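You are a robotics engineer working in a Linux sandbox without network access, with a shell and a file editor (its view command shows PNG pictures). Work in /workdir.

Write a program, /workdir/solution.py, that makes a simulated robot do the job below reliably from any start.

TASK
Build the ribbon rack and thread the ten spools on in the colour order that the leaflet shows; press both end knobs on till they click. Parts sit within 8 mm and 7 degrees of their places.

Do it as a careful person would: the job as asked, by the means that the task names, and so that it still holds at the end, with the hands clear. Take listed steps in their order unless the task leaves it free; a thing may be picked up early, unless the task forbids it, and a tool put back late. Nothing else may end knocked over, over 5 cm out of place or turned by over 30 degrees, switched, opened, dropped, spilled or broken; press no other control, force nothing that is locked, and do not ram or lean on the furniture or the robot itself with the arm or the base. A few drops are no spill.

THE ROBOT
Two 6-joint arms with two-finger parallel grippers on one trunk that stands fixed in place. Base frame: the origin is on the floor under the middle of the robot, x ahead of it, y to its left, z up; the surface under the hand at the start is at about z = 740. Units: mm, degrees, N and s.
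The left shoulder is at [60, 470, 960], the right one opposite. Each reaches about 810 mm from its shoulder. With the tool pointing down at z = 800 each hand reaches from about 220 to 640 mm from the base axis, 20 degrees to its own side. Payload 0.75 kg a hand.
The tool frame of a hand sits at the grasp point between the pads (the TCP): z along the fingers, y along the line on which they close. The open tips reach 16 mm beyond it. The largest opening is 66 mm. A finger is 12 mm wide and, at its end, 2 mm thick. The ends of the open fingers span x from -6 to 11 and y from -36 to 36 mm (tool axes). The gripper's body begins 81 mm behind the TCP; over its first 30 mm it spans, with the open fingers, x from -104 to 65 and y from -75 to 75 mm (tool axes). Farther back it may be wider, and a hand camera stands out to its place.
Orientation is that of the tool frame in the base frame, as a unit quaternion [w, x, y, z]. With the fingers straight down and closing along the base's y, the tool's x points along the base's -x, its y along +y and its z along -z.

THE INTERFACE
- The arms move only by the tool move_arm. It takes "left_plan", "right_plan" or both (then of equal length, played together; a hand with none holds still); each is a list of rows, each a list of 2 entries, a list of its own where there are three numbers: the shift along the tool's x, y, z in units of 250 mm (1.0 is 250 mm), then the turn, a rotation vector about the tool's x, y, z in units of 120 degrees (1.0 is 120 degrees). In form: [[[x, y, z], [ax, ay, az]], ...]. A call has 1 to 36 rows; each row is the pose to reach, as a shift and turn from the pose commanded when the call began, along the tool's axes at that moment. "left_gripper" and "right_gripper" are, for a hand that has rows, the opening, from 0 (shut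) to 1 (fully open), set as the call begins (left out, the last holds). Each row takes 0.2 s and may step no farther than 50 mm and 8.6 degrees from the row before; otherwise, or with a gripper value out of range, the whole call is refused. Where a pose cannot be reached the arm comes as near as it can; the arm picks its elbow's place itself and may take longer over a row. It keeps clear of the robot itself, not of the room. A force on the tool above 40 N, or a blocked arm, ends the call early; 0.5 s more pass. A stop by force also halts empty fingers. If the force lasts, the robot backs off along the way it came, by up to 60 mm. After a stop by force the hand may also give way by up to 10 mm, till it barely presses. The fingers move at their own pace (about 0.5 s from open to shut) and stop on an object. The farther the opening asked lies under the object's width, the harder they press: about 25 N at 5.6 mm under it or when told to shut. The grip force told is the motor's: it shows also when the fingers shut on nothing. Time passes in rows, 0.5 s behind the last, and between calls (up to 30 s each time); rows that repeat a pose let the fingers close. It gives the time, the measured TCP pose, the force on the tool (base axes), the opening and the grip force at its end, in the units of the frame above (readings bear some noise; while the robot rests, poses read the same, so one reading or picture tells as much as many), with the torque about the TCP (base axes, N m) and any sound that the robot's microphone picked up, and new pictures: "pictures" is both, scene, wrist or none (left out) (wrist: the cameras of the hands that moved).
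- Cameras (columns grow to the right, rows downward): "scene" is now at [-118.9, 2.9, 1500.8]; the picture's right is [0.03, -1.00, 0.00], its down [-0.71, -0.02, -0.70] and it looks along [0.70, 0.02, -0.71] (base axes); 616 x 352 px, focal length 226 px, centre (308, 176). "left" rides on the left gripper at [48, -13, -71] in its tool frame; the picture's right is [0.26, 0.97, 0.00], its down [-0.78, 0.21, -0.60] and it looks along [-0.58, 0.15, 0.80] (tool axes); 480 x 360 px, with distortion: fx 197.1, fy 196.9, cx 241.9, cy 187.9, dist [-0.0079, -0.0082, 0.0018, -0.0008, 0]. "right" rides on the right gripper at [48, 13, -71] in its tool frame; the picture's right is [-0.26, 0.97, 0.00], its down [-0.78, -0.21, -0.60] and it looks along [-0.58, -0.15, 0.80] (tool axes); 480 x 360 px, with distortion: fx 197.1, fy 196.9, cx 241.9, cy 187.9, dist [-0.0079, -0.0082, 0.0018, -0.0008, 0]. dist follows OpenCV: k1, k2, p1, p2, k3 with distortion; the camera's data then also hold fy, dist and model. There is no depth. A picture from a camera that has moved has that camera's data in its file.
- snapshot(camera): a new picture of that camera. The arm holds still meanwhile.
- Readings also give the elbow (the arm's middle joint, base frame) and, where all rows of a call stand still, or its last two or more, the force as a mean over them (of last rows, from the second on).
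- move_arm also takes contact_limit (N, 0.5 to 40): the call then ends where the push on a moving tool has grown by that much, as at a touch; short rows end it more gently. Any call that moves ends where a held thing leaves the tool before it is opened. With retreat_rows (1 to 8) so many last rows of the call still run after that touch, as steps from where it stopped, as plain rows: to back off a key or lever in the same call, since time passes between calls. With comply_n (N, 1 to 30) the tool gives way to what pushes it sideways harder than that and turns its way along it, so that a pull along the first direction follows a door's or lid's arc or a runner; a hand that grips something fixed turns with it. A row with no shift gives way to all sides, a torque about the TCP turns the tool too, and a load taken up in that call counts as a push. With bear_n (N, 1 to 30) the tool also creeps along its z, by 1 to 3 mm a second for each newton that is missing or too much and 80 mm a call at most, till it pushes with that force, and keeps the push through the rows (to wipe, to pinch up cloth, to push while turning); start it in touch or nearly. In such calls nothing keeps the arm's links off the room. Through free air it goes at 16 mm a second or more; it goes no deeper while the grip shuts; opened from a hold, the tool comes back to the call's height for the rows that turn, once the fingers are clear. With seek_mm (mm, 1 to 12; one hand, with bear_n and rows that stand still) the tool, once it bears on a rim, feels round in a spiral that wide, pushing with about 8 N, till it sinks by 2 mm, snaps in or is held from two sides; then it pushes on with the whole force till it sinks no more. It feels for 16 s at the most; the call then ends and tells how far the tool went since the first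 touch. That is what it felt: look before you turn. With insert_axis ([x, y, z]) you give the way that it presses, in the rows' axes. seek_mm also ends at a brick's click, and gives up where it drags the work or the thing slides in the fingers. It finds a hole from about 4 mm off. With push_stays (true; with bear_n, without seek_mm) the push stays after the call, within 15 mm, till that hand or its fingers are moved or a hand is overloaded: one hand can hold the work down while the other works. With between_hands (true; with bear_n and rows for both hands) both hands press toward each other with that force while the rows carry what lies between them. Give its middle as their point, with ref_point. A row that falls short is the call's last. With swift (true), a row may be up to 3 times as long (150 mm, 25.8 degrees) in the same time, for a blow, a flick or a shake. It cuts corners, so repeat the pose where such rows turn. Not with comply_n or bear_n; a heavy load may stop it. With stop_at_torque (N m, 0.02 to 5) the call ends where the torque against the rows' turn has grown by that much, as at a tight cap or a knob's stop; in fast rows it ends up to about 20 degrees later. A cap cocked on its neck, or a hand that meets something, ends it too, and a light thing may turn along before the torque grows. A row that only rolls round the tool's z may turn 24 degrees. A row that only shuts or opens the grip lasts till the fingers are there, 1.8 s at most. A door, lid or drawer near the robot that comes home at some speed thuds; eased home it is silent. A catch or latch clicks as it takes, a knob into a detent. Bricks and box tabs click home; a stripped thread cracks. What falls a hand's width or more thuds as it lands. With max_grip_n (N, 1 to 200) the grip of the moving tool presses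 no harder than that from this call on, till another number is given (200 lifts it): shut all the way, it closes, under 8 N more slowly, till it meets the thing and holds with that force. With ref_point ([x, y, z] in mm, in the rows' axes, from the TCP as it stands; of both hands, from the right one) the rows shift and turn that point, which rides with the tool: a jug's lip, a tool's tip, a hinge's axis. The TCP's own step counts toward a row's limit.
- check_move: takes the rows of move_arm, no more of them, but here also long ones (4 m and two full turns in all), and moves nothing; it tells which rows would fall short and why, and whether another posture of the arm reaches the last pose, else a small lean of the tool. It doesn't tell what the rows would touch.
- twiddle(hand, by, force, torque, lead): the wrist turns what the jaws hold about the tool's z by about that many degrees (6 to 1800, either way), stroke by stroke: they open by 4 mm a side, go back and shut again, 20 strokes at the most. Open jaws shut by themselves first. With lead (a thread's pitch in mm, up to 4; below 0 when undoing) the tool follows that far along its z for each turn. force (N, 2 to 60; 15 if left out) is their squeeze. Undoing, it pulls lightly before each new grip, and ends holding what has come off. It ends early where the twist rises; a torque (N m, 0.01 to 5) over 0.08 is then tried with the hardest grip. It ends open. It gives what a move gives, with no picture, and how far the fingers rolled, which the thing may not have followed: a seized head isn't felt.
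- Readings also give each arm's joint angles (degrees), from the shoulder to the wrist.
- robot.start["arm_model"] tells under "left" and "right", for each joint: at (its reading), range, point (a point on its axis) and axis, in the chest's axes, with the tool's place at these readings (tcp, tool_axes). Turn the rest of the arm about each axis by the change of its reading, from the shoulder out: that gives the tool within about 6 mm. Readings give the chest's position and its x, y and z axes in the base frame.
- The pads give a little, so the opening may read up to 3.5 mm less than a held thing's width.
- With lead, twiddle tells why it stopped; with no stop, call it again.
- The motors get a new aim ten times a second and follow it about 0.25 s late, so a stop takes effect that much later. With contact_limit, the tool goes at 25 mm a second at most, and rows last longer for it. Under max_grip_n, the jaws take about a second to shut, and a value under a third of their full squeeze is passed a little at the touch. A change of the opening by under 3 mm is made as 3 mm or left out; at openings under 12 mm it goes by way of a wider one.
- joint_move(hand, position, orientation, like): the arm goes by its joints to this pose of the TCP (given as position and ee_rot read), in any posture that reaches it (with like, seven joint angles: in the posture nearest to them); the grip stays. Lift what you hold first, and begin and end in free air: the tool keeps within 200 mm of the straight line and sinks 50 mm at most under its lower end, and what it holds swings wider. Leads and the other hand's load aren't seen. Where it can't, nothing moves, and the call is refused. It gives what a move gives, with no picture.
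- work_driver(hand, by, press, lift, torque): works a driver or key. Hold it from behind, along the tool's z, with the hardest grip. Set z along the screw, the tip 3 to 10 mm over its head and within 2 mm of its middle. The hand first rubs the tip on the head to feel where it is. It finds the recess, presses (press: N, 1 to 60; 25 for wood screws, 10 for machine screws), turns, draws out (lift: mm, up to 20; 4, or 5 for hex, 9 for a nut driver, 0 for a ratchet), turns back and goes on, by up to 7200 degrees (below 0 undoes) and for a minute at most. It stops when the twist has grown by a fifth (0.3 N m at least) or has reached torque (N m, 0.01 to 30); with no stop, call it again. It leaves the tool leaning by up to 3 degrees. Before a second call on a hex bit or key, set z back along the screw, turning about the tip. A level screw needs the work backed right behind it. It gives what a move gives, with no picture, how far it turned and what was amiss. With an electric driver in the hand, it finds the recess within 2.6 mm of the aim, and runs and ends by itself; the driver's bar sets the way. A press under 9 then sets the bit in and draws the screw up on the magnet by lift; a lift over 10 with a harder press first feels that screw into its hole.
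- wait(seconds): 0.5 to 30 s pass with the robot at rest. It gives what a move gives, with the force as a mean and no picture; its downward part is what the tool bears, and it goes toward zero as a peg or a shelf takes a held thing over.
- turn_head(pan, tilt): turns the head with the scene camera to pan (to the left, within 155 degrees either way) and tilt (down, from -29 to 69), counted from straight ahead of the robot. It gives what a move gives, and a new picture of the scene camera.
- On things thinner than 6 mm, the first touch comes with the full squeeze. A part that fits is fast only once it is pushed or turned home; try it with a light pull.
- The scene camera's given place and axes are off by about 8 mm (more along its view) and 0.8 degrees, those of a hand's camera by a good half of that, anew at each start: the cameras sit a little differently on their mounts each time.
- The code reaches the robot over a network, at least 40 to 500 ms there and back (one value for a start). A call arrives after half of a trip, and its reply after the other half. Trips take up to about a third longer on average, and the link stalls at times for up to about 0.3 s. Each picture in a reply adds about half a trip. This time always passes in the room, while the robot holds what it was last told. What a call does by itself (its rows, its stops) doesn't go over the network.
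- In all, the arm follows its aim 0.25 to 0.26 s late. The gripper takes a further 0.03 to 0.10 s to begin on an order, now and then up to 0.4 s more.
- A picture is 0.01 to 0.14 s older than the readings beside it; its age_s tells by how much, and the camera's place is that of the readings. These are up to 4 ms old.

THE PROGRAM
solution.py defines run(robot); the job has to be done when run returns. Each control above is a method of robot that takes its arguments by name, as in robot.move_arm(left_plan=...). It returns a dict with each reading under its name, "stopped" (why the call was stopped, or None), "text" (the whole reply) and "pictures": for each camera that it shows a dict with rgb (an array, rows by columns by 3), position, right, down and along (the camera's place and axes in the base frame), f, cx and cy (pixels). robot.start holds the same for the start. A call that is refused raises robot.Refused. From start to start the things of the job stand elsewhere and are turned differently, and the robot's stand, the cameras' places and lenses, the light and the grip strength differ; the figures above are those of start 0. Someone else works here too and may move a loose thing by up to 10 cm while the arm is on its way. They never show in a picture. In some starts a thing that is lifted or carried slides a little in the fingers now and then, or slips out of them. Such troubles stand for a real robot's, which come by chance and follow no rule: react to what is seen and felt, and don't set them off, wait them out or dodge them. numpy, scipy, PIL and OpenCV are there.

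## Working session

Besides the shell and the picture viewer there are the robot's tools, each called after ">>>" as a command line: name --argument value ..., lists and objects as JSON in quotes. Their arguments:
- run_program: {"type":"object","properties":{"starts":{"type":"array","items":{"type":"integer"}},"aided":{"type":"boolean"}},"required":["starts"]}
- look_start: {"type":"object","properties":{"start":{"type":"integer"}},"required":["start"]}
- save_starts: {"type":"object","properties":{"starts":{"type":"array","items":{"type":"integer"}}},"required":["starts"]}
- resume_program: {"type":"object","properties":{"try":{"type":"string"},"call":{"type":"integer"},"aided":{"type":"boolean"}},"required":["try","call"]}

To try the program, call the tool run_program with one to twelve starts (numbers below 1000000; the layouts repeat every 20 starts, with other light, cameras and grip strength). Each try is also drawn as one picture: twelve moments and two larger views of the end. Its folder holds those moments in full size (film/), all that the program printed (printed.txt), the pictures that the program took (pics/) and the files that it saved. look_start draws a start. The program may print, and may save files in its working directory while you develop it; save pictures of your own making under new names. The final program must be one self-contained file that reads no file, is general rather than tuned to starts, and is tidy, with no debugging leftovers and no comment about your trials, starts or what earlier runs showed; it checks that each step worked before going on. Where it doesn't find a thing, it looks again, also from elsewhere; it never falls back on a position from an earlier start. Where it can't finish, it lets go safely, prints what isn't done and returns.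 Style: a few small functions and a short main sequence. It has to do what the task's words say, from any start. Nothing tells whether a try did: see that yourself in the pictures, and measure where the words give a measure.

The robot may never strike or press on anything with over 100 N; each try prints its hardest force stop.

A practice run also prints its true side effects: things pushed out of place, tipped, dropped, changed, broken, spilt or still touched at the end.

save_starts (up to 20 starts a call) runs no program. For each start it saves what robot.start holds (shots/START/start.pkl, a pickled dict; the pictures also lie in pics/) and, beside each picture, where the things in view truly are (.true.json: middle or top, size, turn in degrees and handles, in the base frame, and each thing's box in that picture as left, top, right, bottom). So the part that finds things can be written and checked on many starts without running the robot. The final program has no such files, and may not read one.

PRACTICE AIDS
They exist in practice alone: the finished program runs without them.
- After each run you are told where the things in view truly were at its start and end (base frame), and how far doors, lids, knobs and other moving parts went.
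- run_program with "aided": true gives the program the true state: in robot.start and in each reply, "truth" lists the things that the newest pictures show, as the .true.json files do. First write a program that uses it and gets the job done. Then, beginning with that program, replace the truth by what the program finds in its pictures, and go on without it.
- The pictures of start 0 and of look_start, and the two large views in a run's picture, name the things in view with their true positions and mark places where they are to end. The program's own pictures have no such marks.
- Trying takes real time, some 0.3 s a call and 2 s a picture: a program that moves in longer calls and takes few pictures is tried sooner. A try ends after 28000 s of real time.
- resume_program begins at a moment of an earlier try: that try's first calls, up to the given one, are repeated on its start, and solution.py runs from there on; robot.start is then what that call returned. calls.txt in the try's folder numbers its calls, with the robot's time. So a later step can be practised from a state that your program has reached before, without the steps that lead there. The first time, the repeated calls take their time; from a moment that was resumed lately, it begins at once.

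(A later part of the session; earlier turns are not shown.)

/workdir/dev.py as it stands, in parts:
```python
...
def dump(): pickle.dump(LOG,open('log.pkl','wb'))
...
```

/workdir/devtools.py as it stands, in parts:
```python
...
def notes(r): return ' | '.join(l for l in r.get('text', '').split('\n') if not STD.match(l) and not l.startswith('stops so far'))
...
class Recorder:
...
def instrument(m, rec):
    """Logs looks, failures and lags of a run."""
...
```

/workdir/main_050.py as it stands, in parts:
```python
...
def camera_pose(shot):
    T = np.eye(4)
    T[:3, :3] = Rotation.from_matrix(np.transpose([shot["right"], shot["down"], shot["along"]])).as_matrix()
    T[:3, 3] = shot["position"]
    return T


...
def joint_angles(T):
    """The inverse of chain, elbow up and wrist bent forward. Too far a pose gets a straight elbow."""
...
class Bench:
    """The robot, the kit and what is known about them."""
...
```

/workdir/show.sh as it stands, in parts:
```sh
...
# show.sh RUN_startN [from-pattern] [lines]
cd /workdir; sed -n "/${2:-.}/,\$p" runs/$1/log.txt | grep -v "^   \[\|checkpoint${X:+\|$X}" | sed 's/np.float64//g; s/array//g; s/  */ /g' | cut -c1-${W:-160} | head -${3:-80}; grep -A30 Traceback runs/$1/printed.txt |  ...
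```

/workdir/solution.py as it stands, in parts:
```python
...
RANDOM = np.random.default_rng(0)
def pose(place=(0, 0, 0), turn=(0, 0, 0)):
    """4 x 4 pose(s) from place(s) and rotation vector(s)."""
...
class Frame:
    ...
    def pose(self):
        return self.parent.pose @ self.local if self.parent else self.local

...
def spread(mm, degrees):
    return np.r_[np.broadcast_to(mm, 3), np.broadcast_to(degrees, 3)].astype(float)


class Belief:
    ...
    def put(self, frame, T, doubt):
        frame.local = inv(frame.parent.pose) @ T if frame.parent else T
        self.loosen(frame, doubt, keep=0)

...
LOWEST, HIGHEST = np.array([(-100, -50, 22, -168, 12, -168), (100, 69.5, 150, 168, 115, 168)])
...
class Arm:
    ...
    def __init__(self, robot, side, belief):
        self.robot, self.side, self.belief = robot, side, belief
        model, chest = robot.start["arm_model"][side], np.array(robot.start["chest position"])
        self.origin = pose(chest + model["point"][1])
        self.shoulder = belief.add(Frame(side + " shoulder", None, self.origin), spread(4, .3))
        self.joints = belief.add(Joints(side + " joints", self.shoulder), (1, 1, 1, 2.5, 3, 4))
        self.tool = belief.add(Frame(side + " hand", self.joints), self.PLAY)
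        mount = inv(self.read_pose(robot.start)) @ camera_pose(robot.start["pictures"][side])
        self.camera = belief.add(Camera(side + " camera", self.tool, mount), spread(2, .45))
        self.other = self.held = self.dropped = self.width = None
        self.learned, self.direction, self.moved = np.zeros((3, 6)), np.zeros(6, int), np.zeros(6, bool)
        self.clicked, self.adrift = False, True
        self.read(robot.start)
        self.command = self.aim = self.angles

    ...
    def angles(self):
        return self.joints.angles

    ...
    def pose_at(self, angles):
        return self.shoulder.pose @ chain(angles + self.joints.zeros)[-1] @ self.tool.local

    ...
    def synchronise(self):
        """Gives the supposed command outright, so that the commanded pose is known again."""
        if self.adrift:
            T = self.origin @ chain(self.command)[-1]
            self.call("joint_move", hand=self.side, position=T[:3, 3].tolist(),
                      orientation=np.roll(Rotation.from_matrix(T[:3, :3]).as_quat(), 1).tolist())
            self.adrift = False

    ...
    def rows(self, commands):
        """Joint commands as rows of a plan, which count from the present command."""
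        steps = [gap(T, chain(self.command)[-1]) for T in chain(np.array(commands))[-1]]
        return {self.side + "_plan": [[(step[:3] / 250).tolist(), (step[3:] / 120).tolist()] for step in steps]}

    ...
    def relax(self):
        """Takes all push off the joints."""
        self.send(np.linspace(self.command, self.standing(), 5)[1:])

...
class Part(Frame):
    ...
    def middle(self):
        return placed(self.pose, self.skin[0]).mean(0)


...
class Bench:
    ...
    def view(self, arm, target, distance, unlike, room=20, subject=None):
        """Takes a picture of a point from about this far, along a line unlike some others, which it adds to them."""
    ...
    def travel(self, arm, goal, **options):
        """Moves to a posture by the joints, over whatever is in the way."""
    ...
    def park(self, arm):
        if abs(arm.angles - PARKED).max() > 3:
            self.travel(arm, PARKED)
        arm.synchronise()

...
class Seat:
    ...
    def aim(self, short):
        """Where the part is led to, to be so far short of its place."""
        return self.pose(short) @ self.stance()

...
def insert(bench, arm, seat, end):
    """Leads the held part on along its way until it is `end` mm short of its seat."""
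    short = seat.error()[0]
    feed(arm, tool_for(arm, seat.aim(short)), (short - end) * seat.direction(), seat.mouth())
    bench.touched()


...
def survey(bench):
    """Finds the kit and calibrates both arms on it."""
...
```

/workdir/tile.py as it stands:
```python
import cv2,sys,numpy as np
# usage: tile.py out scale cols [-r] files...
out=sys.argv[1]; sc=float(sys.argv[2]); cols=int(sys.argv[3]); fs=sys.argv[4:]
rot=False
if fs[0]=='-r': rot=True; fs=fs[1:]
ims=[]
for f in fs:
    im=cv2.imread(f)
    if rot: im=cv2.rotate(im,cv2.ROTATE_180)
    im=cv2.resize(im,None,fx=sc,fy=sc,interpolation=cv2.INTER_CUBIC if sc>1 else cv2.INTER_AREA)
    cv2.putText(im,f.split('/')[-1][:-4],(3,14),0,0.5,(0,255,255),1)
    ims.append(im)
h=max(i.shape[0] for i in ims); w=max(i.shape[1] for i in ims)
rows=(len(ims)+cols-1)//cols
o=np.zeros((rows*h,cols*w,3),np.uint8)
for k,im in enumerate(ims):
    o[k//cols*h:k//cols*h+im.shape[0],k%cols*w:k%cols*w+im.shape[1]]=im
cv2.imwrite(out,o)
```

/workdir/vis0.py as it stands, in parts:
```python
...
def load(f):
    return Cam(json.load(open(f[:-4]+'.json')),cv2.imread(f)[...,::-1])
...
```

View /workdir/view/a.png

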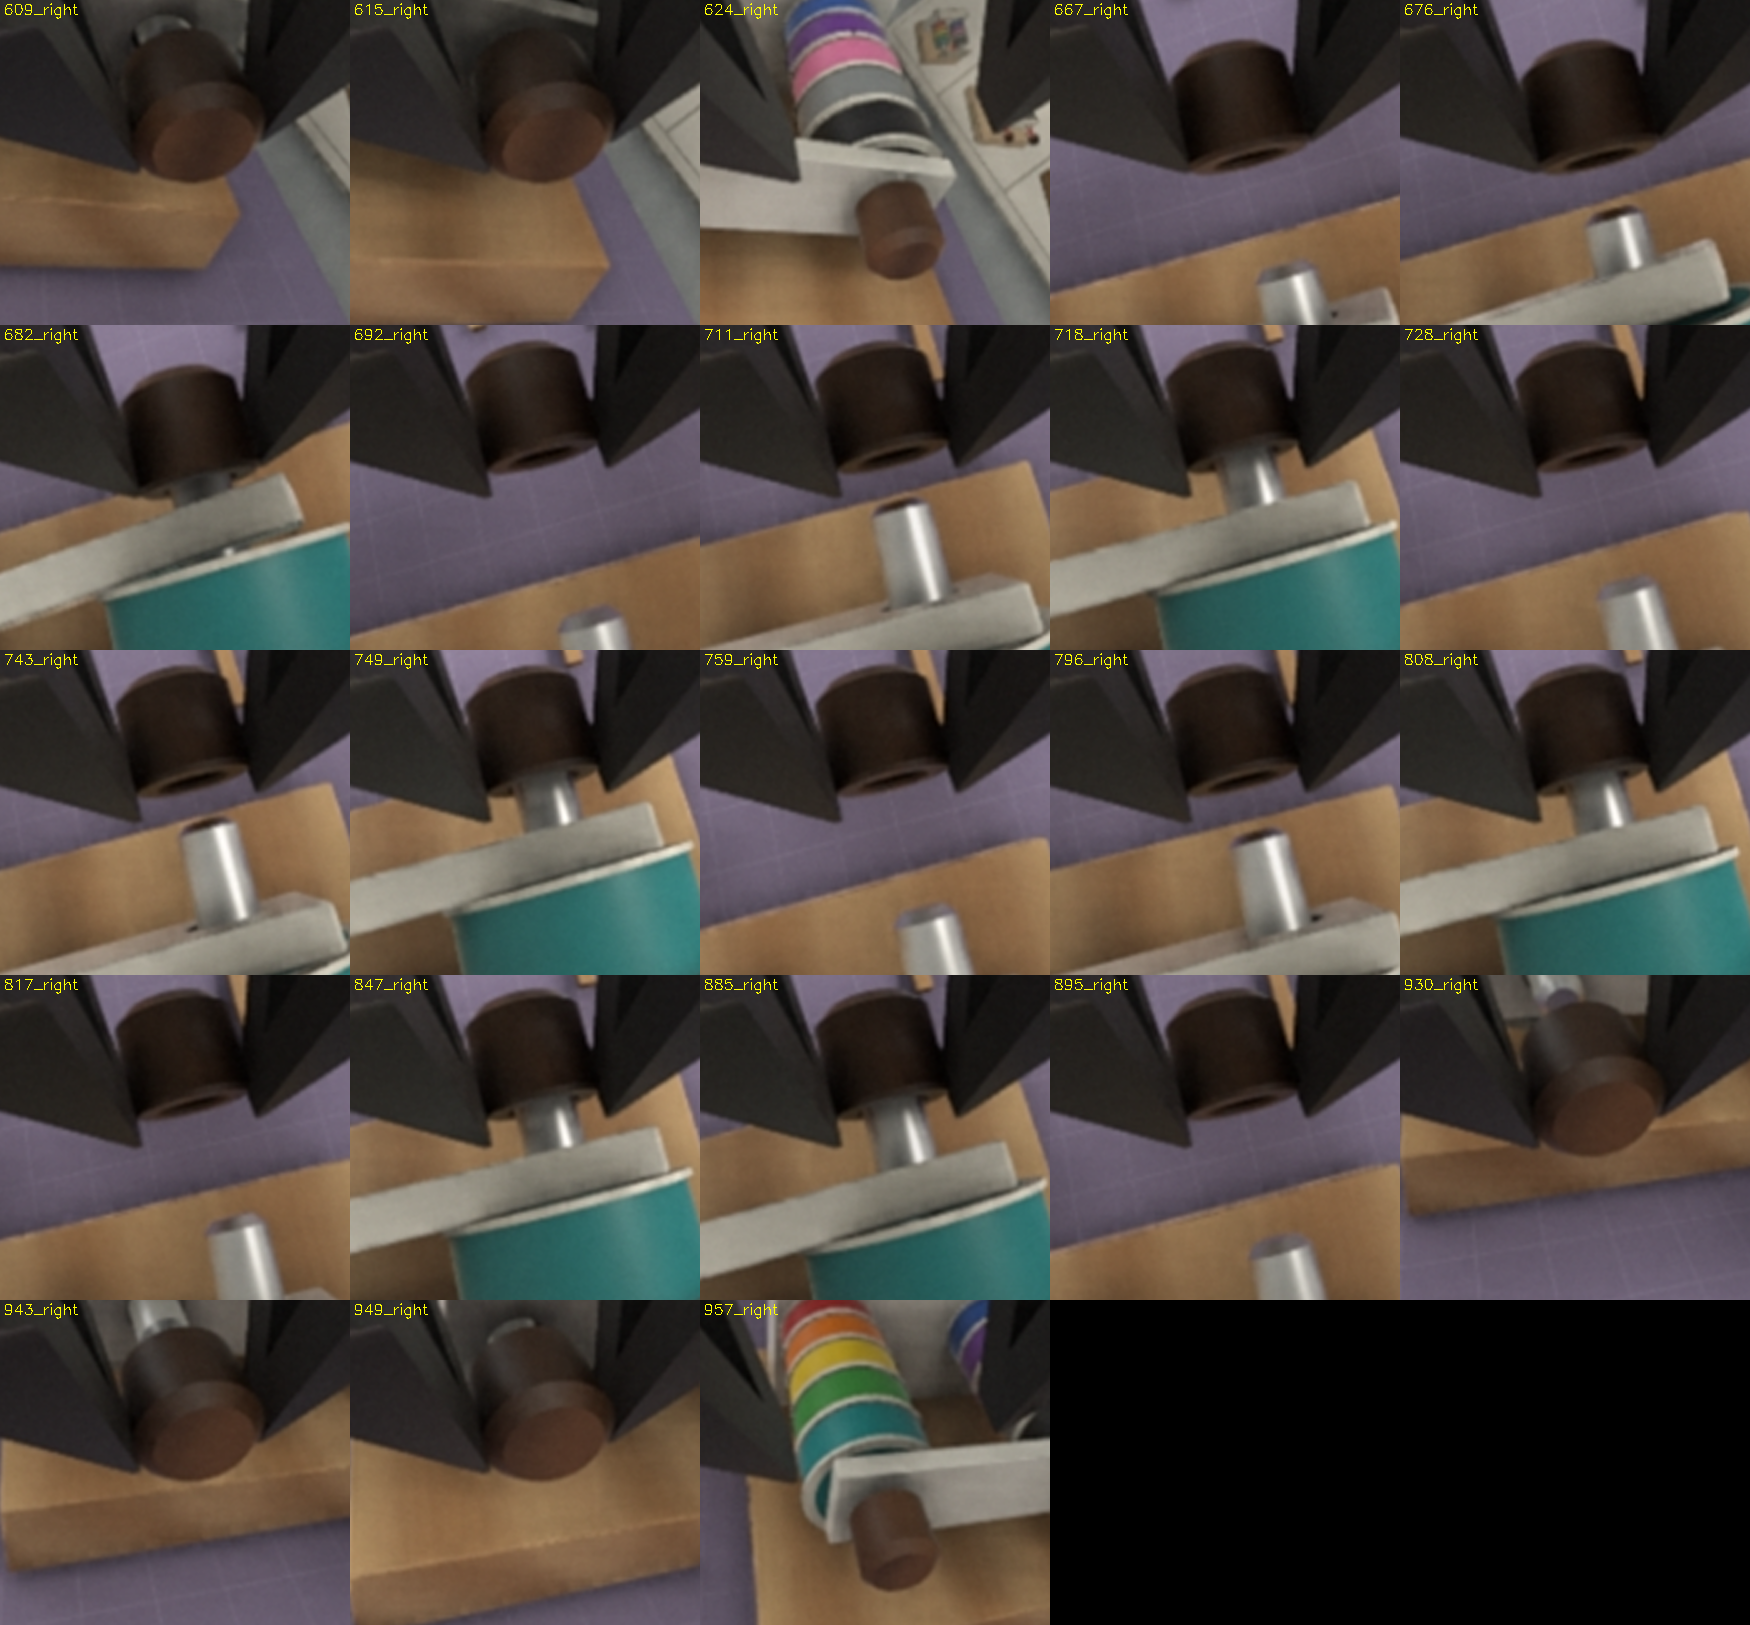

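```bash
cd /workdir && pkill -f picplay; env | grep -i -E "thread|omp"; for r in runs/050_*; do echo == $r; grep -E "together|heard|squeeze|shut_on \('right', '(far|near) knob" $r/log.txt | cut -c1-150 | sed 's/np.float64//g; s/array//' | grep -v "squeeze"; done
```

```text
== runs/050_start4000
  [462-466] shut_on ('right', 'far knob', 23.0, ([-0.03,  0.99, -0.13]))
  [491] together F [ 5.4 -1.7 -1.2] at [ 0.6 -0.2 -0.1] F [12.7 14.  -0.6] at [-1.8  1.1 -0.1]
  [492] move_arm {} None :: heard: snap
  [492] together F [ 5.4 -3.3 -2. ] at [ 0.9 -0.2  0.1] F [6.3 9.2 0.8] at [-1.7  7.   0.7]
  [512-519] shut_on ('right', 'near knob', 22.7, ([ 0.34,  0.92, -0.18]))
  [541] together F [ 6.6 -3.4 -1.4] at [-0.   0.1 -0.2] F [ 3.   3.3 -0.5] at [-1.3  2.1  0.1]
  [542] together F [ 6.3 -4.5 -4.8] at [-0.3  0.2 -0.3] F [1.9 4.7 0.1] at [-1.1  3.5  0.9]
  [543] move_arm {} None :: heard: snap
  [543] together F [ 1.3 -1.   0.9] at [-0.  -0.3 -0.5] F [ 6.   8.9 -1.3] at [-1.2  5.1  0.8]
== runs/050_start4001
  [460-464] shut_on ('right', 'far knob', 22.4, ([ 0.08,  0.5 , -0.86]))
  [486] together F [ 1.2 -1.4 -1.5] at [ 0.4  0.2 -0.3] F [7.7 4.2 0.7] at [-0.8  2.8  0.6]
  [487] together F [ 7.7 -3.6  1.9] at [ 0.9 -0.2 -0.8] F [12.6  7.8  1. ] at [-1.4  3.9  0.6]
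  [488] move_arm {} stopped in row 7 (left hand): the arm was blocked; the commanded pose is now the measured one :: heard: snap | stopped in row 7 (l
  [488] together F [-1.9  0.5  0.5] at [ 0.8 -0.3 -0.7] F [11.1  6.5  0.5] at [-3.  11.2  0.9]
  [508-512] shut_on ('right', 'near knob', 23.0, ([-0.02,  0.99, -0.14]))
  [536] together F [ 0.5  0.  -0.9] at [ 0.2 -0.1 -0.5] F [5.3 4.8 0.1] at [ 0.1  1.6 -0.6]
  [537] move_arm {} None :: heard: snap
  [537] together F [-0.1 -0.3 -0.2] at [ 0.2 -0.3 -0.3] F [12.1 12.   0.9] at [-2.   7.3 -0.4]
== runs/050_start4002
  [472-478] shut_on ('right', 'far knob', 22.7, ([ 0.35,  0.92, -0.18]))
  [504] together F [ 7.9 -2.3 -0.3] at [ 0.2 -0.2 -0.3] F [ 8.7 15.4  0.5] at [-1.1  3.6  0.7]
  [505] together F [ 9.3 -2.1  0.1] at [ 0.3 -0.3 -0.3] F [10.6 16.9  1.1] at [-0.6  3.8  0.2]
  [506] move_arm {} stopped in row 6 (left hand): the arm was blocked; the commanded pose is now the measured one :: heard: snap | stopped in row 6 (l
  [506] together F [ 6.2 -1.9  1.3] at [ 0.3 -0.5 -0.5] F [ -7.9 -11.6  -0.4] at [-0.8  5.4  1.8]
  [535-539] shut_on ('right', 'near knob', 22.7, ([-0.27,  0.91, -0.31]))
  [568] move_arm {} None :: heard: snap
  [568] together F [0.7 0.  0.1] at [ 0.3 -0.4  0.2] F [12.5 19.3 -1.4] at [-0.5  4.2 -2.1]
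== runs/050_start4003
  [518-525] shut_on ('right', 'far knob', 23.0, ([-0.03,  0.99, -0.15]))
  [547] together F [10.1 -5.1 -1.5] at [ 0.6 -0.2 -0.4] F [5.9 6.2 0.1] at [-0.7  4.   0.6]
  [548] together F [11.6 -4.1  0.6] at [ 0.5 -0.4 -0.2] F [11.3 11.   0.5] at [-0.4  7.7 -0.2]
  [549] together F [ 4.4 -1.5  1. ] at [ 0.7 -0.8 -0.2] F [9.6 7.8 1.3] at [-0.4  8.9 -0.3]
  [550] move_arm {} stopped in row 6 (left hand): the arm was blocked; the commanded pose is now the measured one :: heard: snap | stopped in row 6 (l
  [550] together F [ 1.9 -2.  -0.3] at [ 0.8 -1.6 -0.5] F [-3.8 -1.9  0.4] at [-0.8  9.9  0.6]
  [583-591] shut_on ('right', 'near knob', 23.0, ([-0.02,  0.99, -0.15]))
  [613] together F [-2.8  3.3  1.5] at [ 0.2 -0.  -0.1] F [ 3.8  4.3 -0.2] at [-1.2  2.8  0.5]
  [614] together F [-0.7  0.7 -0.5] at [ 0.1 -0.3 -0.2] F [10.6 11.   0.4] at [-0.8  5.2  0.7]
  [615] together F [ 4.2 -2.7  0.1] at [ 0.2 -1.  -0.1] F [10.1 10.5  0.9] at [-1.3  5.2  0.3]
  [616] move_arm {} stopped in row 7 (left hand): the arm was blocked; the commanded pose is now the measured one :: heard: snap | stopped in row 7 (l
  [616] together F [ 1.9 -1.  -0.1] at [-0.1 -2.7 -0.1] F [-6.3 -4.9 -0.6] at [-1.3 11.3  3.4]
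== runs/050_start4005
  [448-452] shut_on ('right', 'far knob', 23.0, ([ 0.23,  0.92, -0.33]))
  [475] move_arm {} None :: heard: snap
  [475] together F [-3.1  0.1 -3.3] at [ 0.5 -1.1 -0.1] F [11.5 11.3 -7.8] at [-2.5  3.5  1.2]
  [496-501] shut_on ('right', 'near knob', 22.7, ([ 0.34,  0.92, -0.18]))
  [525] together F [ 5.9 -1.1 -0.5] at [ 0.1 -0.  -0.7] F [ 4.7  6.7 -1.9] at [-1.   1.9  0.3]
  [526] move_arm {} None :: heard: snap
  [526] together F [-0.5 -0.1 -1.1] at [ 0.2 -0.2  0. ] F [ 0.7  0.  -2.9] at [-1.6  4.2  0.1]
== runs/050_start4007
  [460-464] shut_on ('right', 'far knob', 22.4, ([-0.08,  0.97, -0.21]))
  [494] together F [7.2 0.4 0.9] at [ 0.3 -0.1 -0.1] F [-0.9 -1.3  0.4] at [ 0.1  1.4 -0.4]
  [495] move_arm {} None :: heard: snap
  [495] together F [ 8.6 -0.5  0.8] at [ 0.6 -0.8 -0.4] F [14.  20.  -0.7] at [-3.2  6.2  0.8]
  [518-522] shut_on ('right', 'near knob', 23.1, ([-0.03,  0.99, -0.14]))
  [548] together F [1.9 0.4 0.5] at [-0.2 -0.4 -0.2] F [ 9.3 16.7 -2.8] at [-0.7  3.6  0.6]
  [549] move_arm {} None :: heard: snap
  [549] together F [ 0.9 -0.7 -0.2] at [-0.2 -0.5 -0.1] F [11.5 21.6 -2.4] at [-1.3  5.6  1.6]
== runs/050_start4012
  [485-489] shut_on ('right', 'far knob', 23.2, ([-0.03,  0.99, -0.13]))
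  [511] move_arm {} None :: heard: snap
  [511] together F [-4.3  1.8  0. ] at [ 0.1 -0.  -0.1] F [12.3 10.4 -0.9] at [ 0.5  1.7 -1.3]
  [538-542] shut_on ('right', 'near knob', 23.2, ([-0.03,  0.99, -0.14]))
  [571] together F [3.5 0.  0.6] at [ 0.3 -0.1 -0.2] F [-1.9 -0.2  0.2] at [-0.4  1.2  0.3]
  [572] together F [ 4.9 -1.2 -0.6] at [ 0.5 -0.4 -0.8] F [-2.7 -2.1  0. ] at [-1.2  3.3  0.9]
  [573] move_arm {} stopped in row 8 (left hand): the arm was blocked; the commanded pose is now the measured one :: heard: snap | stopped in row 8 (l
  [573] together F [-1.9  0.4  0. ] at [ 0.3 -0.4 -0.6] F [10.3  8.3  1.8] at [0.2 7.3 0.9]
== runs/050_start4015
  [463-467] shut_on ('right', 'far knob', 23.0, ([ 0.01,  0.98, -0.18]))
  [490] together F [ 1.6 -1.  -0.5] at [ 0.4 -0.1 -0.2] F [10.7 15.  -0.3] at [-0.6  3.3  0.3]
  [491] together F [ 1.  -0.4  0.6] at [ 0.5 -0.3 -0.2] F [12.4 16.3  0. ] at [-0.8  4.2  0.3]
  [492] together F [ 2.   0.  -0.8] at [ 0.4 -4.  -0.2] F [2.1 3.1 0.9] at [-1.2  6.   2.1]
  [493] move_arm {} stopped in row 6 (left hand): the arm was blocked (hand on something outside); the commanded pose is now the measured one :: heard
  [493] together F [ 2.2 -0.8 -1.8] at [ 0.4 -4.4 -0.2] F [-4.9 -8.6 -0.2] at [-1.9  7.8  3.1]
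  [516-521] shut_on ('right', 'near knob', 22.8, ([ 0.34,  0.92, -0.18]))
  [544] together F [-0.2 -0.9  1.1] at [ 0.2 -0.4 -0.1] F [1.7 4.1 0.1] at [-0.9  1.  -0.4]
  [545] move_arm {} None :: heard: snap
  [545] together F [ 4.5 -1.3 -1.5] at [ 0.1 -1.  -0.1] F [ 5.8 10.7 -0.4] at [-1.4  4.6  1.5]
== runs/050_start4017
  [514-518] shut_on ('right', 'far knob', 23.1, ([-0.03,  0.99, -0.13]))
  [541] move_arm {} None :: heard: snap
  [541] together F [-3.   1.6 -1.9] at [ 0.3 -0.1 -0.4] F [ 2.4  2.3 -2.6] at [-1.1  3.8  1.7]
  [568-572] shut_on ('right', 'near knob', 23.1, ([-0.02,  0.99, -0.13]))
  [594] together F [ 5.1 -2.4 -0.3] at [-0.1 -0.2 -0.2] F [ 2.9  4.6 -0.5] at [-0.5  3.2  0.5]
  [595] together F [11.1 -4.7 -1.2] at [ 0.2 -0.7 -0.4] F [12.2 12.7 -0.5] at [-2.1  5.8  0.6]
  [596] move_arm {} stopped in row 6 (left hand): the arm was blocked; the commanded pose is now the measured one :: heard: snap | stopped in row 6 (l
  [596] together F [ 5.8 -2.4  1. ] at [ 0.1 -1.8 -0.9] F [5.1 5.9 0. ] at [-1.7  9.   2.5]
== runs/050_start4019
  [473-479] shut_on ('right', 'far knob', 22.6, ([ 0.33,  0.93, -0.18]))
  [501] together F [ 6.3 -3.4 -1.1] at [ 0.2  0.1 -0.2] F [3.  5.  0.1] at [-1.9  4.   0.1]
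  [502] move_arm {} None :: heard: snap
  [502] together F [-2.8  1.3 -1. ] at [ 0.1 -0.1 -0.3] F [ 9.6  9.1 -1.3] at [-1.2  6.3  0.4]
  [529-533] shut_on ('right', 'near knob', 22.6, ([ 0.34,  0.92, -0.18]))
  [557] together F [-2.6  1.3  0.1] at [ 0.2  0.1 -0.3] F [ 2.9  4.9 -0.1] at [-1.4  4.9  0.8]
  [558] together F [ 1.5 -2.8 -0.7] at [ 0.4  0.  -0.2] F [ 7.4  7.8 -0.2] at [-1.6  4.2 -0.4]
  [559] move_arm {} None :: heard: snap
  [559] together F [ 2.8 -2.9 -1.5] at [ 0.3 -0.8 -0.2] F [ 7.1 11.4  0. ] at [-2.5  7.1  0.3]
```

```bash
cd /workdir && python - <<'EOF'
for run,a,b in (('5010',470,600),('5014',545,720)):
    L=[l.split() for l in open(f'runs/051_start{run}/calls.txt')]
    t=[float(l[1]) for l in L]
    print(run,' '.join(f"{L[k][0]}:{t[k]-t[k-1]:.1f}{'J' if L[k][3]=='joint_move' else ''}" for k in range(a,b)))
EOF
awk 'NR>=484 && NR<=496' runs/050_start4001/calls.txt | tr '\n' ';'; grep -n -A22 "lead_in" runs/050_start4003/log.txt | tail -26 | cut -c1-200
```

```text
5010 471:6.8 472:1.9 473:1.8 474:0.8 475:0.9 476:0.8 477:0.8 478:0.8 479:1.4 480:1.8 481:1.1 482:1.7 483:1.2 484:0.9 485:0.9 486:1.1 487:1.0 488:1.0 489:1.0 490:0.8 491:0.8 492:5.9 493:0.8 494:0.8 495:2.8 496:2.8 497:1.8 498:1.7 499:1.7 500:1.7 501:3.0 502:3.2 503:1.2 504:1.2 505:9.4 506:2.2 507:8.7 508:0.8J 509:1.3 510:6.8 511:1.9 512:1.7 513:0.8 514:0.8 515:0.9 516:0.8 517:1.4 518:1.8 519:1.3 520:1.7 521:1.3 522:0.8 523:1.0 524:1.0 525:1.1 526:0.8 527:6.4 528:0.8 529:1.0 530:2.8 531:2.8 532:1.7 533:1.7 534:1.7 535:1.7 536:2.6 537:3.4 538:1.2 539:1.3 540:9.6 541:2.2 542:8.3 543:0.9J 544:1.0 545:7.1 546:1.8 547:2.1 548:1.1 549:0.8 550:0.8 551:1.4 552:1.8 553:1.3 554:2.0 555:1.2 556:0.8 557:1.0 558:0.9 559:0.8 560:0.8 561:6.2 562:1.0 563:2.9 564:2.8 565:1.7 566:1.7 567:1.7 568:1.6 569:2.7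 570:3.3 571:1.2 572:1.3 573:9.2 574:2.2 575:8.3 576:0.8J 577:1.5 578:1.5 579:2.2 580:6.8 581:0.8J 582:5.2 583:3.5 584:1.5 585:1.6 586:1.9 587:1.6 588:4.5 589:6.1 590:7.2 591:6.5 592:1.9 593:1.6 594:0.8 595:1.5 596:1.8 597:0.8 598:1.7 599:3.8 600:0.8
5014 546:1.1 547:7.1 548:2.2 549:2.1 550:0.8 551:1.4 552:1.9 553:1.0 554:6.4 555:1.7 556:0.9 557:0.9 558:1.1 559:1.0 560:0.9 561:2.7 562:0.9 563:0.9 564:3.0 565:2.8 566:1.7 567:1.5 568:1.3 569:1.6 570:1.5 571:1.2 572:1.3 573:6.6 574:6.8 575:0.9J 576:5.7 577:0.8J 578:7.3 579:1.9 580:1.5 581:1.2 582:1.3 583:1.2 584:1.3 585:1.4 586:1.3 587:1.0 588:1.8 589:1.7 590:1.3 591:1.4 592:1.5 593:26.5 594:1.8 595:1.3 596:0.9 597:1.4 598:1.7 599:11.2 600:8.0 601:1.7 602:1.3 603:0.8 604:1.5 605:1.0 606:1.7 607:6.1 608:0.9 609:9.1 610:3.8 611:6.9 612:1.9 613:1.7 614:0.8 615:1.5 616:1.8 617:1.1 618:1.8 619:1.4 620:1.1 621:0.9 622:0.8 623:1.1 624:0.8 625:1.9 626:1.1 627:1.1 628:3.0 629:3.0 630:1.8 631:1.8 632:1.7 633:1.8 634:2.9 635:3.0 636:1.3 637:1.2 638:9.3 639:3.1 640:9.5 641:0.8J 642:2.0 643:6.7 644:1.9 645:1.9 646:0.9 647:0.8 648:0.9 649:1.4 650:1.9 651:0.9 652:1.8 653:4.5 654:0.8 655:0.8 656:0.9 657:1.0 658:1.1 659:0.8 660:2.0 661:1.1 662:1.1 663:2.8 664:2.9 665:1.8 666:1.8 667:1.8 668:1.7 669:2.7 670:2.7 671:1.2 672:1.3 673:5.9 674:6.1 675:0.9J 676:0.8 677:7.0 678:1.8 679:1.7 680:0.9 681:1.4 682:1.9 683:1.1 684:1.6 685:1.3 686:0.9 687:0.8 688:1.1 689:1.0 690:0.9 691:6.8 692:1.1 693:3.0 694:2.9 695:1.8 696:1.8 697:1.8 698:1.8 699:2.7 700:4.8 701:1.1 702:1.2 703:5.8 704:6.0 705:0.9J 706:1.4 707:1.5 708:2.0 709:6.3 710:0.9J 711:6.0 712:3.6 713:10.8 714:2.2 715:1.7 716:1.3 717:1.0 718:1.9 719:1.4 720:1.2
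484 1046.2 s move_arm;485 1047.0 s move_arm;486 1050.0 s move_arm;487 1052.9 s move_arm;488 1054.8 s move_arm;489 1056.2 s move_arm;490 1057.4 s move_arm;491 1059.1 s move_arm;492 1060.6 s move_arm;493 1061.8 s move_arm;494 1063.1 s move_arm;495 1064.8 s move_arm;496 1071.5 s move_arm;1035-== push home near rod
1036-   [562] l n25 miss [-0.4  0.9 -0.3] q [-16.  24. 110. -66.  54. 120.] F [-0.1  1.3  2.1] open 65.8
--
1119:  [602-610] lead_in ('right', np.True_, array([5.1, 0.8, 0.3]))
1120-   [611] r n4 miss [0.2 1.6 7.8] q [ 42.  46.  65.  20.  63. -54.] F [-6.4 -6.4  8.5] open 23.0
1121-   [612] r n2 miss [-0.2  0.2 -1.6] q [ 43.  46.  65.  19.  63. -54.] F [ 8.   7.2 -0.1] open 23.0
1122-  [610-612] borne True
1123-  [612-612] feed 1: left 0.9
1124-  [613] together F [-2.8  3.3  1.5] at [ 0.2 -0.  -0.1] F [ 3.8  4.3 -0.2] at [-1.2  2.8  0.5]
1125-  [614] together F [-0.7  0.7 -0.5] at [ 0.1 -0.3 -0.2] F [10.6 11.   0.4] at [-0.8  5.2  0.7]
1126-  [615] together F [ 4.2 -2.7  0.1] at [ 0.2 -1.  -0.1] F [10.1 10.5  0.9] at [-1.3  5.2  0.3]
1127-  [616] move_arm {} stopped in row 7 (left hand): the arm was blocked; the commanded pose is now the measured one :: heard: snap | stopped in row 7 (left hand): the arm was blocked; the commanded
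1128-  [616] together F [ 1.9 -1.  -0.1] at [-0.1 -2.7 -0.1] F [-6.3 -4.9 -0.6] at [-1.3 11.3  3.4]
1129-  [612-616] squeeze True
1130-   [619] r n5 miss [0.2 0.1 0.1] q [ 41.  40.  63.  19.  71. -53.] F [ 1.2  1.3 -5.6] open 37.5
1131-   [622] l n3 miss [-3.3  2.8 -3.2] q [-27.  25. 100. -44.  49.  91.] F [ 7.5 -4.3 -4.2] open 37.8
1132-[622] left camera 3.9s kit:302/0.72/0.85 near:35/0.77/0.75
1133-[623] right camera 0.7s kit:266/0.85/0.93 near:41/0.98/0.75
1134-  [622-623] confirm ('near knob', True, array([  -0.51, -165.81,   -0.17,   -0.26,   -0.  ,    0.09]))
1135-   [624] l n22 miss [-1.9  0.2 -0.4] q [  0. -15. 105.  -0.  85.   0.] F [ 7.3 -0.7  2.7] open 37.8
1136-   [626] r n24 miss [-1.4  0.5 -0.7] q [  0. -15. 105.   0.  85.  -0.] F [6.7 0.8 3. ] open 37.5
1137-## checkpoint step627 call 627
1138-##### finish time 1344.6
1139-== push home far rod
1140-   [628] l n22 miss [1.1 1.1 0.2] q [-12.  38.  86. -59.  62. -69.] F [-8.8  3.3  2.6] open 65.8
1141-[628] left camera 0.6s kit:496/0.85/0.88 far:41/0.83/0.57
```

```bash
cd /workdir && python - <<'EOF'
for run,a,b in (('5010',700,808),('5014',850,907),('5008',560,794)):
    L=[l.split() for l in open(f'runs/051_start{run}/calls.txt')]
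    t=[float(l[1]) for l in L]
    print(run,' '.join(f"{L[k][0]}:{t[k]-t[k-1]:.1f}{'J' if L[k][3]=='joint_move' else ''}" for k in range(a,b)))
EOF
ls runs/051_start5008/pics/*.png | tail -140 | xargs -n1 basename | sed 's/.png//' | tr '\n' ' '; grep -h "stopped" runs/0[45]*/log.txt | sed 's/.*{} //; s/^.*} //' | cut -c1-120 | sed 's/row [0-9]*/row N/g; s/::.*//' | sort | uniq -c | sort -rn | head -20; grep -h "out of reach" runs/0[345]*/log.txt | cut -c1-420 | head -8
```

```text
5010 701:5.6 702:5.4 703:12.0 704:10.0 705:4.4 706:12.5 707:5.6 708:2.6 709:1.7 710:0.8 711:1.4 712:1.6 713:4.7 714:7.3 715:2.0 716:1.7 717:0.8 718:1.4 719:1.9 720:1.2 721:1.9 722:1.5 723:0.8 724:1.0 725:0.8 726:1.2 727:0.9 728:2.2 729:0.8 730:2.8 731:2.8 732:1.7 733:1.5 734:1.2 735:1.6 736:1.5 737:1.2 738:1.2 739:4.2 740:1.7 741:9.7 742:2.7 743:8.1 744:0.8J 745:5.9 746:0.8J 747:8.1 748:28.9 749:1.8 750:1.5 751:1.0 752:0.8 753:1.4 754:1.7 755:12.4 756:6.9 757:1.8 758:1.3 759:0.8 760:1.4 761:1.0 762:1.6 763:5.9 764:0.8 765:9.2 766:2.6 767:6.3 768:1.8 769:1.9 770:0.8 771:1.4 772:1.9 773:0.8 774:4.5 775:1.3 776:0.8 777:0.9 778:0.8 779:1.0 780:0.8 781:6.8 782:1.0 783:1.0 784:2.8 785:1.4 786:1.3 787:1.6 788:1.5 789:1.2 790:1.2 791:5.8 792:1.6 793:9.6 794:1.6 795:8.0 796:4.7 797:5.2 798:2.8 799:4.4 800:1.5 801:1.5 802:1.9 803:1.5 804:3.0 805:3.7 806:2.2 807:1.5 808:7.4
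5014 851:5.4 852:7.2 853:13.7 854:10.7 855:4.4 856:11.2 857:6.1 858:2.0 859:1.6 860:0.8 861:0.9 862:0.9 863:0.9 864:1.4 865:1.6 866:4.2 867:6.9 868:1.7 869:2.2 870:0.9 871:0.9 872:0.8 873:1.1 874:0.8 875:1.5 876:1.8 877:1.3 878:5.7 879:1.4 880:1.2 881:0.9 882:1.0 883:1.2 884:0.8 885:2.1 886:1.1 887:2.8 888:3.1 889:1.8 890:1.5 891:1.2 892:1.7 893:1.5 894:1.3 895:1.2 896:4.5 897:6.4 898:0.8J 899:5.5 900:0.9J 901:7.9 902:6.4 903:3.3 904:3.6 905:2.1 906:1.4 907:6.3
5008 561:8.0 562:2.1 563:2.0 564:0.8 565:1.5 566:1.8 567:0.9 568:1.8 569:1.7 570:1.0 571:1.0 572:0.9 573:0.8 574:0.9 575:7.8 576:1.5 577:2.3 578:3.6 579:1.2 580:1.3 581:9.3 582:1.7 583:9.9 584:2.7 585:1.5 586:1.5 587:6.7 588:4.8 589:4.0 590:7.7 591:5.9 592:6.8 593:7.4 594:1.8 595:1.9 596:0.9 597:1.5 598:1.8 599:0.9 600:2.7 601:2.7 602:0.9 603:0.9 604:1.0 605:1.2 606:1.1 607:1.0 608:1.2 609:1.0 610:1.1 611:1.3 612:1.9 613:6.7 614:1.3 615:1.2 616:5.9 617:6.8 618:0.9 619:8.2 620:1.8 621:1.9 622:0.9 623:1.4 624:1.9 625:1.1 626:1.8 627:2.3 628:0.9 629:1.0 630:1.1 631:1.1 632:0.8 633:3.4 634:1.4 635:2.3 636:2.6 637:1.2 638:1.3 639:9.3 640:1.9 641:9.8 642:2.6 643:1.4 644:8.0 645:1.9 646:1.9 647:0.9 648:1.4 649:1.9 650:1.1 651:7.3 652:2.6 653:1.1 654:0.8 655:0.9 656:1.3 657:1.1 658:1.0 659:1.2 660:1.1 661:1.0 662:1.1 663:1.0 664:2.3 665:7.4 666:1.3 667:1.2 668:6.2 669:7.5 670:1.5 671:1.4 672:8.9 673:2.4 674:1.9 675:1.3 676:1.6 677:3.1 678:3.1 679:8.9 680:6.2 681:7.6 682:13.5 683:7.0 684:7.6 685:8.7 686:5.9 687:2.1 688:1.4 689:0.9 690:0.8 691:1.5 692:1.7 693:2.8 694:7.2 695:2.0 696:1.9 697:0.9 698:1.4 699:1.9 700:1.0 701:5.3 702:1.7 703:0.8 704:0.9 705:1.1 706:1.0 707:0.9 708:0.8 709:7.9 710:0.9 711:1.1 712:2.8 713:2.9 714:1.9 715:1.5 716:1.1 717:1.7 718:1.5 719:1.2 720:1.3 721:1.6 722:1.6 723:9.5 724:1.4 725:7.6 726:0.8J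 727:5.9 728:0.9J 729:7.8 730:2.0 731:1.4 732:1.3 733:1.0 734:1.9 735:1.4 736:1.3 737:1.2 738:1.5 739:31.5 740:1.8 741:1.4 742:0.8 743:1.5 744:1.7 745:15.3 746:6.3 747:2.3 748:1.9 749:0.8 750:0.9 751:0.9 752:1.5 753:1.2 754:1.7 755:6.1 756:0.9 757:8.8 758:7.0 759:1.8 760:2.0 761:0.8 762:1.5 763:1.9 764:0.9 765:6.6 766:1.6 767:0.9 768:1.0 769:1.1 770:1.0 771:0.9 772:7.5 773:1.1 774:1.2 775:2.9 776:2.9 777:2.9 778:1.5 779:1.3 780:1.6 781:1.6 782:1.2 783:1.3 784:1.8 785:1.7 786:8.8 787:6.3 788:5.9 789:5.2 790:3.0 791:4.8 792:2.1 793:1.5 794:6.7
433_right 434_right 439_right 449_right 451_left 463_left 465_left 474_left 477_left 478_left 482_left 484_left 485_left 486_left 493_left 499_left 503_left 504_left 513_left 514_left 516_left 517_left 518_left 521_left 522_left 523_left 528_left 532_right 533_right 539_left 540_left 541_left 543_right 545_right 555_left 557_right 558_right 562_right 565_right 566_left 567_left 572_right 573_right 578_right 581_right 584_left 586_left 590_right 591_left 592_left 598_right 599_right 605_right 608_right 611_left 613_left 616_right 618_left 619_left 624_right 625_right 631_right 634_right 637_left 639_left 646_left 647_left 648_left 650_right 651_left 652_left 657_right 658_right 670_right 674_left 675_left 677_right 678_left 679_left 684_right 685_right 691_right 694_right 697_left 699_left 703_right 704_left 705_left 710_right 711_right 724_right 727_left 728_left 737_right 738_right 739_right 740_right 741_right 742_right 743_right 745_left 747_right 748_right 753_right 754_right 756_left 757_left 762_right 763_right 770_right 779_right 782_left 783_left 784_left 786_left 791_left 801_left 802_left 803_left 807_left 808_left 809_right 810_right 817_left 819_right 820_right 822_left 823_left 828_right 829_right 835_right 844_right 847_left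 848_left 849_left 850_left 852_left 853_left 854_left 855_left      23 stopped in row N (left hand): the arm was blocked; the commanded pose is now the measured one 
     11 stopped in row N (left hand): the arm was blocked (hand on something outside); the commanded pose is now the measured on
      3 stopped in row N (right hand): the force on the tool passed its limit at 40 N (the readings are from after the stop); th
      1 !! [880] FAILURE in fit_knob: the arm was stopped on its way @ ['fit_knob', 'thread', 'enter', 'bring', 'pick', 'inspect
  [880] move_arm {'right_gripper': 1.0, 'pictures': 'wrist'} None :: right hand out of reach, approached as far as the arm can: row 6 (row 6: the arm would meet the robot's body; short by 7.0 mm and 2.0 degrees)
```

```bash
cd /workdir
python -c "
import numpy, scipy, cv2; numpy.show_config()" 2>/dev/null | grep -i -E "name|openblas conf" | head; python -c "import threadpoolctl" ; time python mock.py 10 14 14; time OPENBLAS_NUM_THREADS=1 python mock.py 10 14 14; grep -h "choose" runs/050_start4000/log.txt | cut -c1-16 | tr '\n' ' '
```

```text
      "name": "gcc",
      "name": "cython",
      "name": "gcc",
      "name": "scipy-openblas",
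      "openblas configuration": "OpenBLAS 0.3.30  USE64BITINT DYNAMIC_ARCH NO_AFFINITY Haswell MAX_THREADS=64",
      "name": "scipy-openblas",
      "openblas configuration": "OpenBLAS 0.3.30  USE64BITINT DYNAMIC_ARCH NO_AFFINITY Haswell MAX_THREADS=64",
10 far knob L:w20,z[-0.30.-1.] stinf R:w24,z[-0.1.-0.1] st0.2 clampL z[ 0.  -0.6 -0.8] at[ 0. 15.  7.] strain0.0 q[47. 67.] sqR z[ 0.5  0.3 -0.8] x[ 0.1 -1.  -0.2] at[ -2.  -3. -11.] strain0.1 q[ 46.  60.  41. -13.  47. -42.] (24s)
10 calls 38
10 far knob L:w20,z[-0.30.-1.] stinf R:w24,z[-0.1.-0.1] st0.2 clampL z[ 0.  -0.6 -0.8] at[ 0. 15.  7.] strain0.0 q[47. 67.] sqR z[ 0.5  0.3 -0.8] x[ 0.1 -1.  -0.2] at[ -2.  -3. -11.] strain0.1 q[ 46.  60.  41. -13.  47. -42.] (24s)
10 calls 38
  choose 0.1s le   choose 0.5s le   choose 0.3s le   choose 1.1s ri   choose 1.6s ri   choose 2.0s le   choose 1.0s ri   choose 1.1s ri   choose 1.2s ri   choose 1.8s ri   choose 1.7s ri   choose 2.3s ri   choose 1.4s ri   choose 3.0s le   choose 19.4s l   choose 23.5s l Traceback (most recent call last):
  File "<string>", line 1, in <module>
    import threadpoolctl
ModuleNotFoundError: No module named 'threadpoolctl'

real	0m25.058s
user	0m44.166s
sys	0m1.358s

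real	0m24.226s
user	0m22.973s
sys	0m1.248s
```

```bash
cd /workdir/runs/051_start5008/pics && python ../../../tile.py /workdir/view/a.png 0.7 5 503_left.png 504_left.png 513_left.png 514_left.png 516_left.png 517_left.png 518_left.png 521_left.png 522_left.png 523_left.png 528_left.png 532_right.png 533_right.png 539_left.png 541_left.png 543_right.png 545_right.png 557_right.png 558_right.png 573_right.png; cd /workdir; python - <<'EOF'
import json, pickle, types, numpy as np
from main_050 import *
np.set_printoptions(suppress=True, precision=0, linewidth=200)
for run, ks in (('5008', (484,485,486,493,499,503,504,513,514,516,517,518,521,522,523)), ('5011', (556,559,560,563,564,565,570))):
    start = pickle.load(open(f'shots/{run}/start.pkl','rb')); b = Bench(types.SimpleNamespace(start=start)); a = b.left
    for k in ks:
        d = json.load(open(f'runs/051_start{run}/pics/{k}_left.json')); T = camera_pose(d) @ inv(a.camera.local)
        print(run, k, T[:3,3], (T[:3,2]*100), joint_angles(inv(a.origin) @ T))
EOF
```

```text
5008 484 [464. -19. 827.] [ 32.  -2. -95.] [-55.  63.  33.  15.  73. 125.]
5008 485 [467. -11. 830.] [ 32.  -2. -95.] [-54.  60.  37.  15.  71. 124.]
5008 486 [467.  -6. 831.] [ 33.  -2. -94.] [-54.  58.  41.  16.  69. 124.]
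5008 493 [466.  13. 831.] [ 33.  -2. -94.] [-53.  53.  51.  16.  64. 123.]
5008 499 [465.  24. 832.] [ 33.  -3. -94.] [-52.  50.  57.  16.  61. 123.]
5008 503 [440.  24. 899.] [ 33.  -3. -94.] [-54.  42.  58.  16.  67. 123.]
5008 504 [520. 264. 867.] [  3. -76. -65.] [ -7.  34.  93. -59.  61. 118.]
5008 513 [521. 263. 869.] [  3. -76. -65.] [ -7.  34.  92. -59.  61. 118.]
5008 514 [351. 264. 841.] [-30.  -4. -95.] [-29.  22. 106. -12.  66. -22.]
5008 516 [351. 265. 842.] [-30.  -4. -95.] [-29.  21. 107. -11.  66. -22.]
5008 517 [343. 266. 850.] [-31. -15. -94.] [-27.  18. 110. -18.  65. -36.]
5008 518 [370. 300. 831.] [-59. -37. -72.] [-13.  34.  99. -29.  83.  34.]
5008 521 [358. 317. 968.] [-37.  -7. -93.] [-21.  10.  98. -11.  91.  41.]
5008 522 [230. 177. 932.] [ 53.  56. -64.] [-81.  20. 103.  38.  93.  61.]
5008 523 [257. 141. 848.] [ 56.  50. -67.] [-79.  33.  99.  41.  81.  46.]
5011 556 [350. 381. 839.] [-27.   1. -96.] [-15.  15. 117.  -4.  63. -12.]
5011 559 [338. 388. 840.] [-31.   2. -95.] [-14.  14. 119.  -3.  65. -12.]
5011 560 [342. 424. 833.] [-29. -19. -94.] [ -1.  14. 122. -13.  61.  89.]
5011 563 [306. 381. 970.] [  9.  34. -94.] [-35. -12. 123.  20.  77.  59.]
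5011 564 [263. 265. 924.] [ 52.  62. -59.] [-73.  12. 120.  43.  86.  74.]
5011 565 [277. 267. 861.] [ 57.  57. -60.] [-72.  19. 125.  48.  74.  54.]
5011 570 [427. 311. 857.] [ -1. -72. -70.] [ -2.  22. 116. -58.  58. -53.]
```

View /workdir/view/a.png

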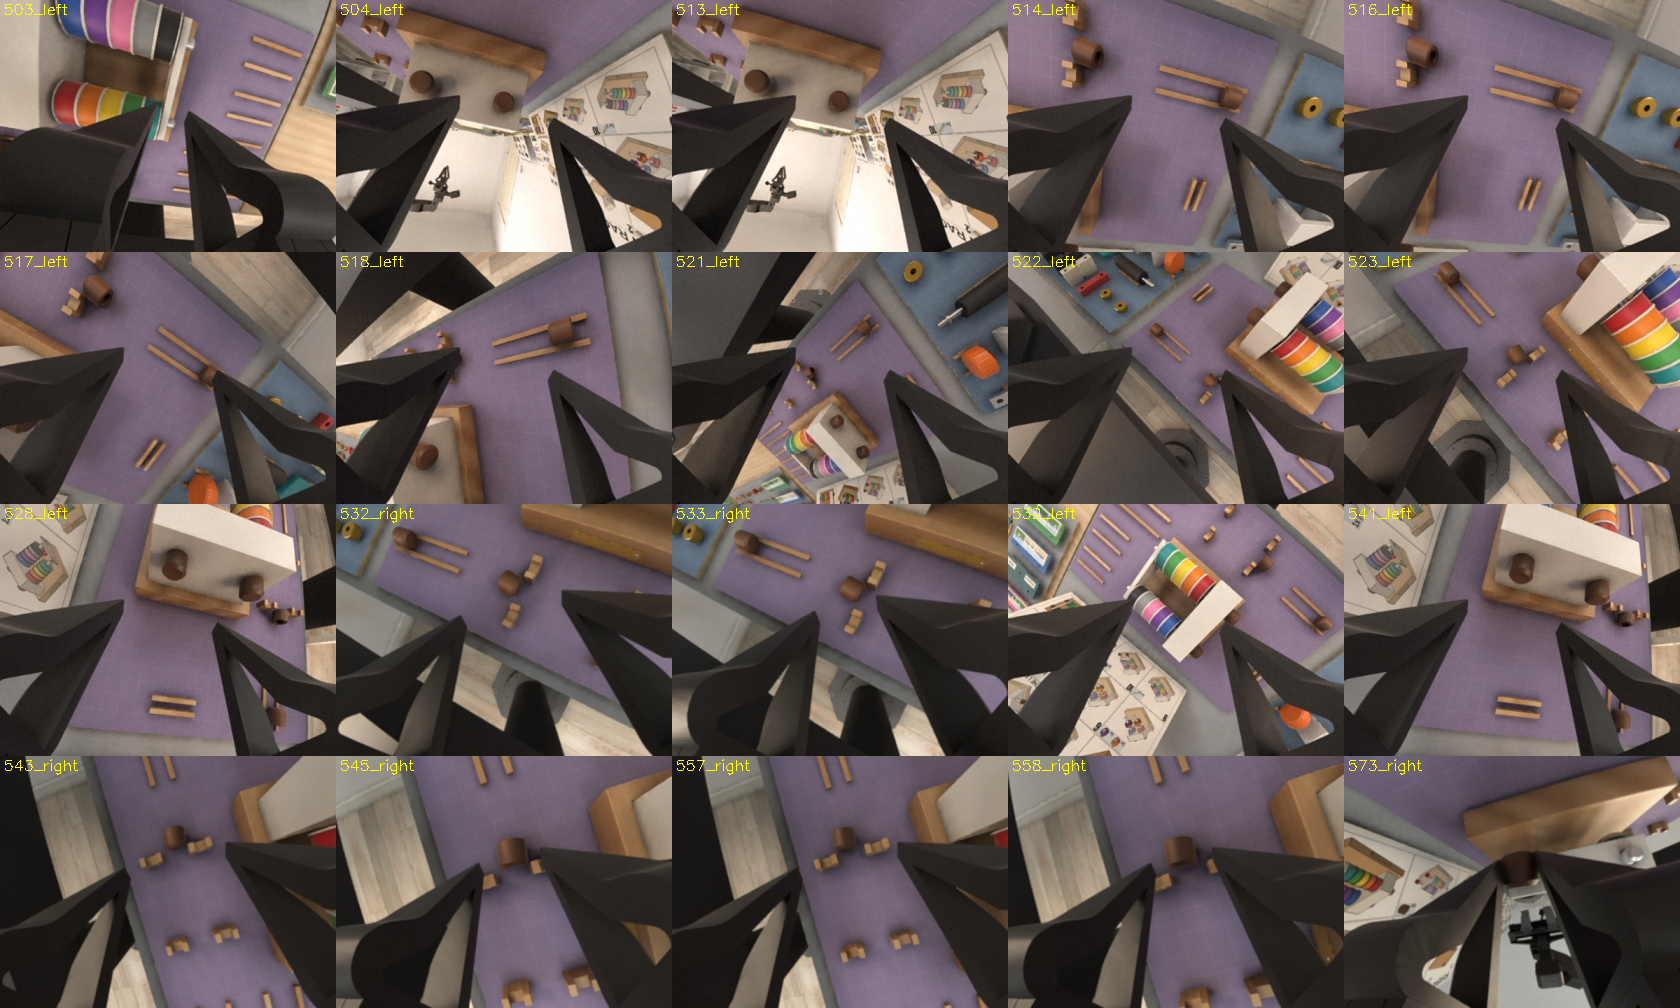

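```bash
cd /workdir && cat > e8.py <<'EOF'
import sys; sys.path.insert(0, '/workdir')
from devtools import *
import main_050 as m
from main_050 import *
def run(robot):
    print({k: v for k, v in os.environ.items() if 'THREAD' in k})
    print(robot.start['arm_model']['left'])
    rec = Recorder(robot); instrument(m, rec)
    bench = Bench(rec); m.survey(bench)
    arm = bench.left
    bench.upright.shapes = bench.upright.model
    knob = bench.rods[1].knob
    bench.belief.put(knob, bench.kit.pose @ pose((-150.2, 117, 12)), spread(1, 1)); knob.shapes = ()
    bench.rods[0].knob.shapes = ()
    bench.travel(arm, np.array([-73, 12, 120, 43, 86, 74.]))
    lines = [-Z]
    for _ in range(5):
        try: bench.view(arm, knob.middle(), 180, lines, 30, knob); print('view', arm.angles.round())
        except Failure as f:
            print('STOP', arm.angles.round(), arm.aim.round(), notes(rec.reply)); arm.relax(); arm.synchronise()
    bench.park(arm)
    out = []
    for side in (bench.left, bench.right):
      sign = 1 if side is bench.left else -1
      for n in range(110):
        while True:
            q = RANDOM.uniform(LOWEST, HIGHEST); T = side.pose_at(q)
            if 150 < T[0, 3] < 420 and 760 < T[2, 3] < 1000 and -100 < sign * T[1, 3] < 520 and T[2, 2] < .3: break
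        path = np.linspace(side.command, q, 25)[1:]
        try: r = robot.check_move(**side.rows(path))
        except robot.Refused as e: print('refused', e); continue
        out.append((side.side, path, r['text']))
        if n < 6: print(q.round(), r['text'])
    pickle.dump(out, open('checks.pkl', 'wb'))
EOF
cp e8.py solution.py
```

```text
(no output)
```

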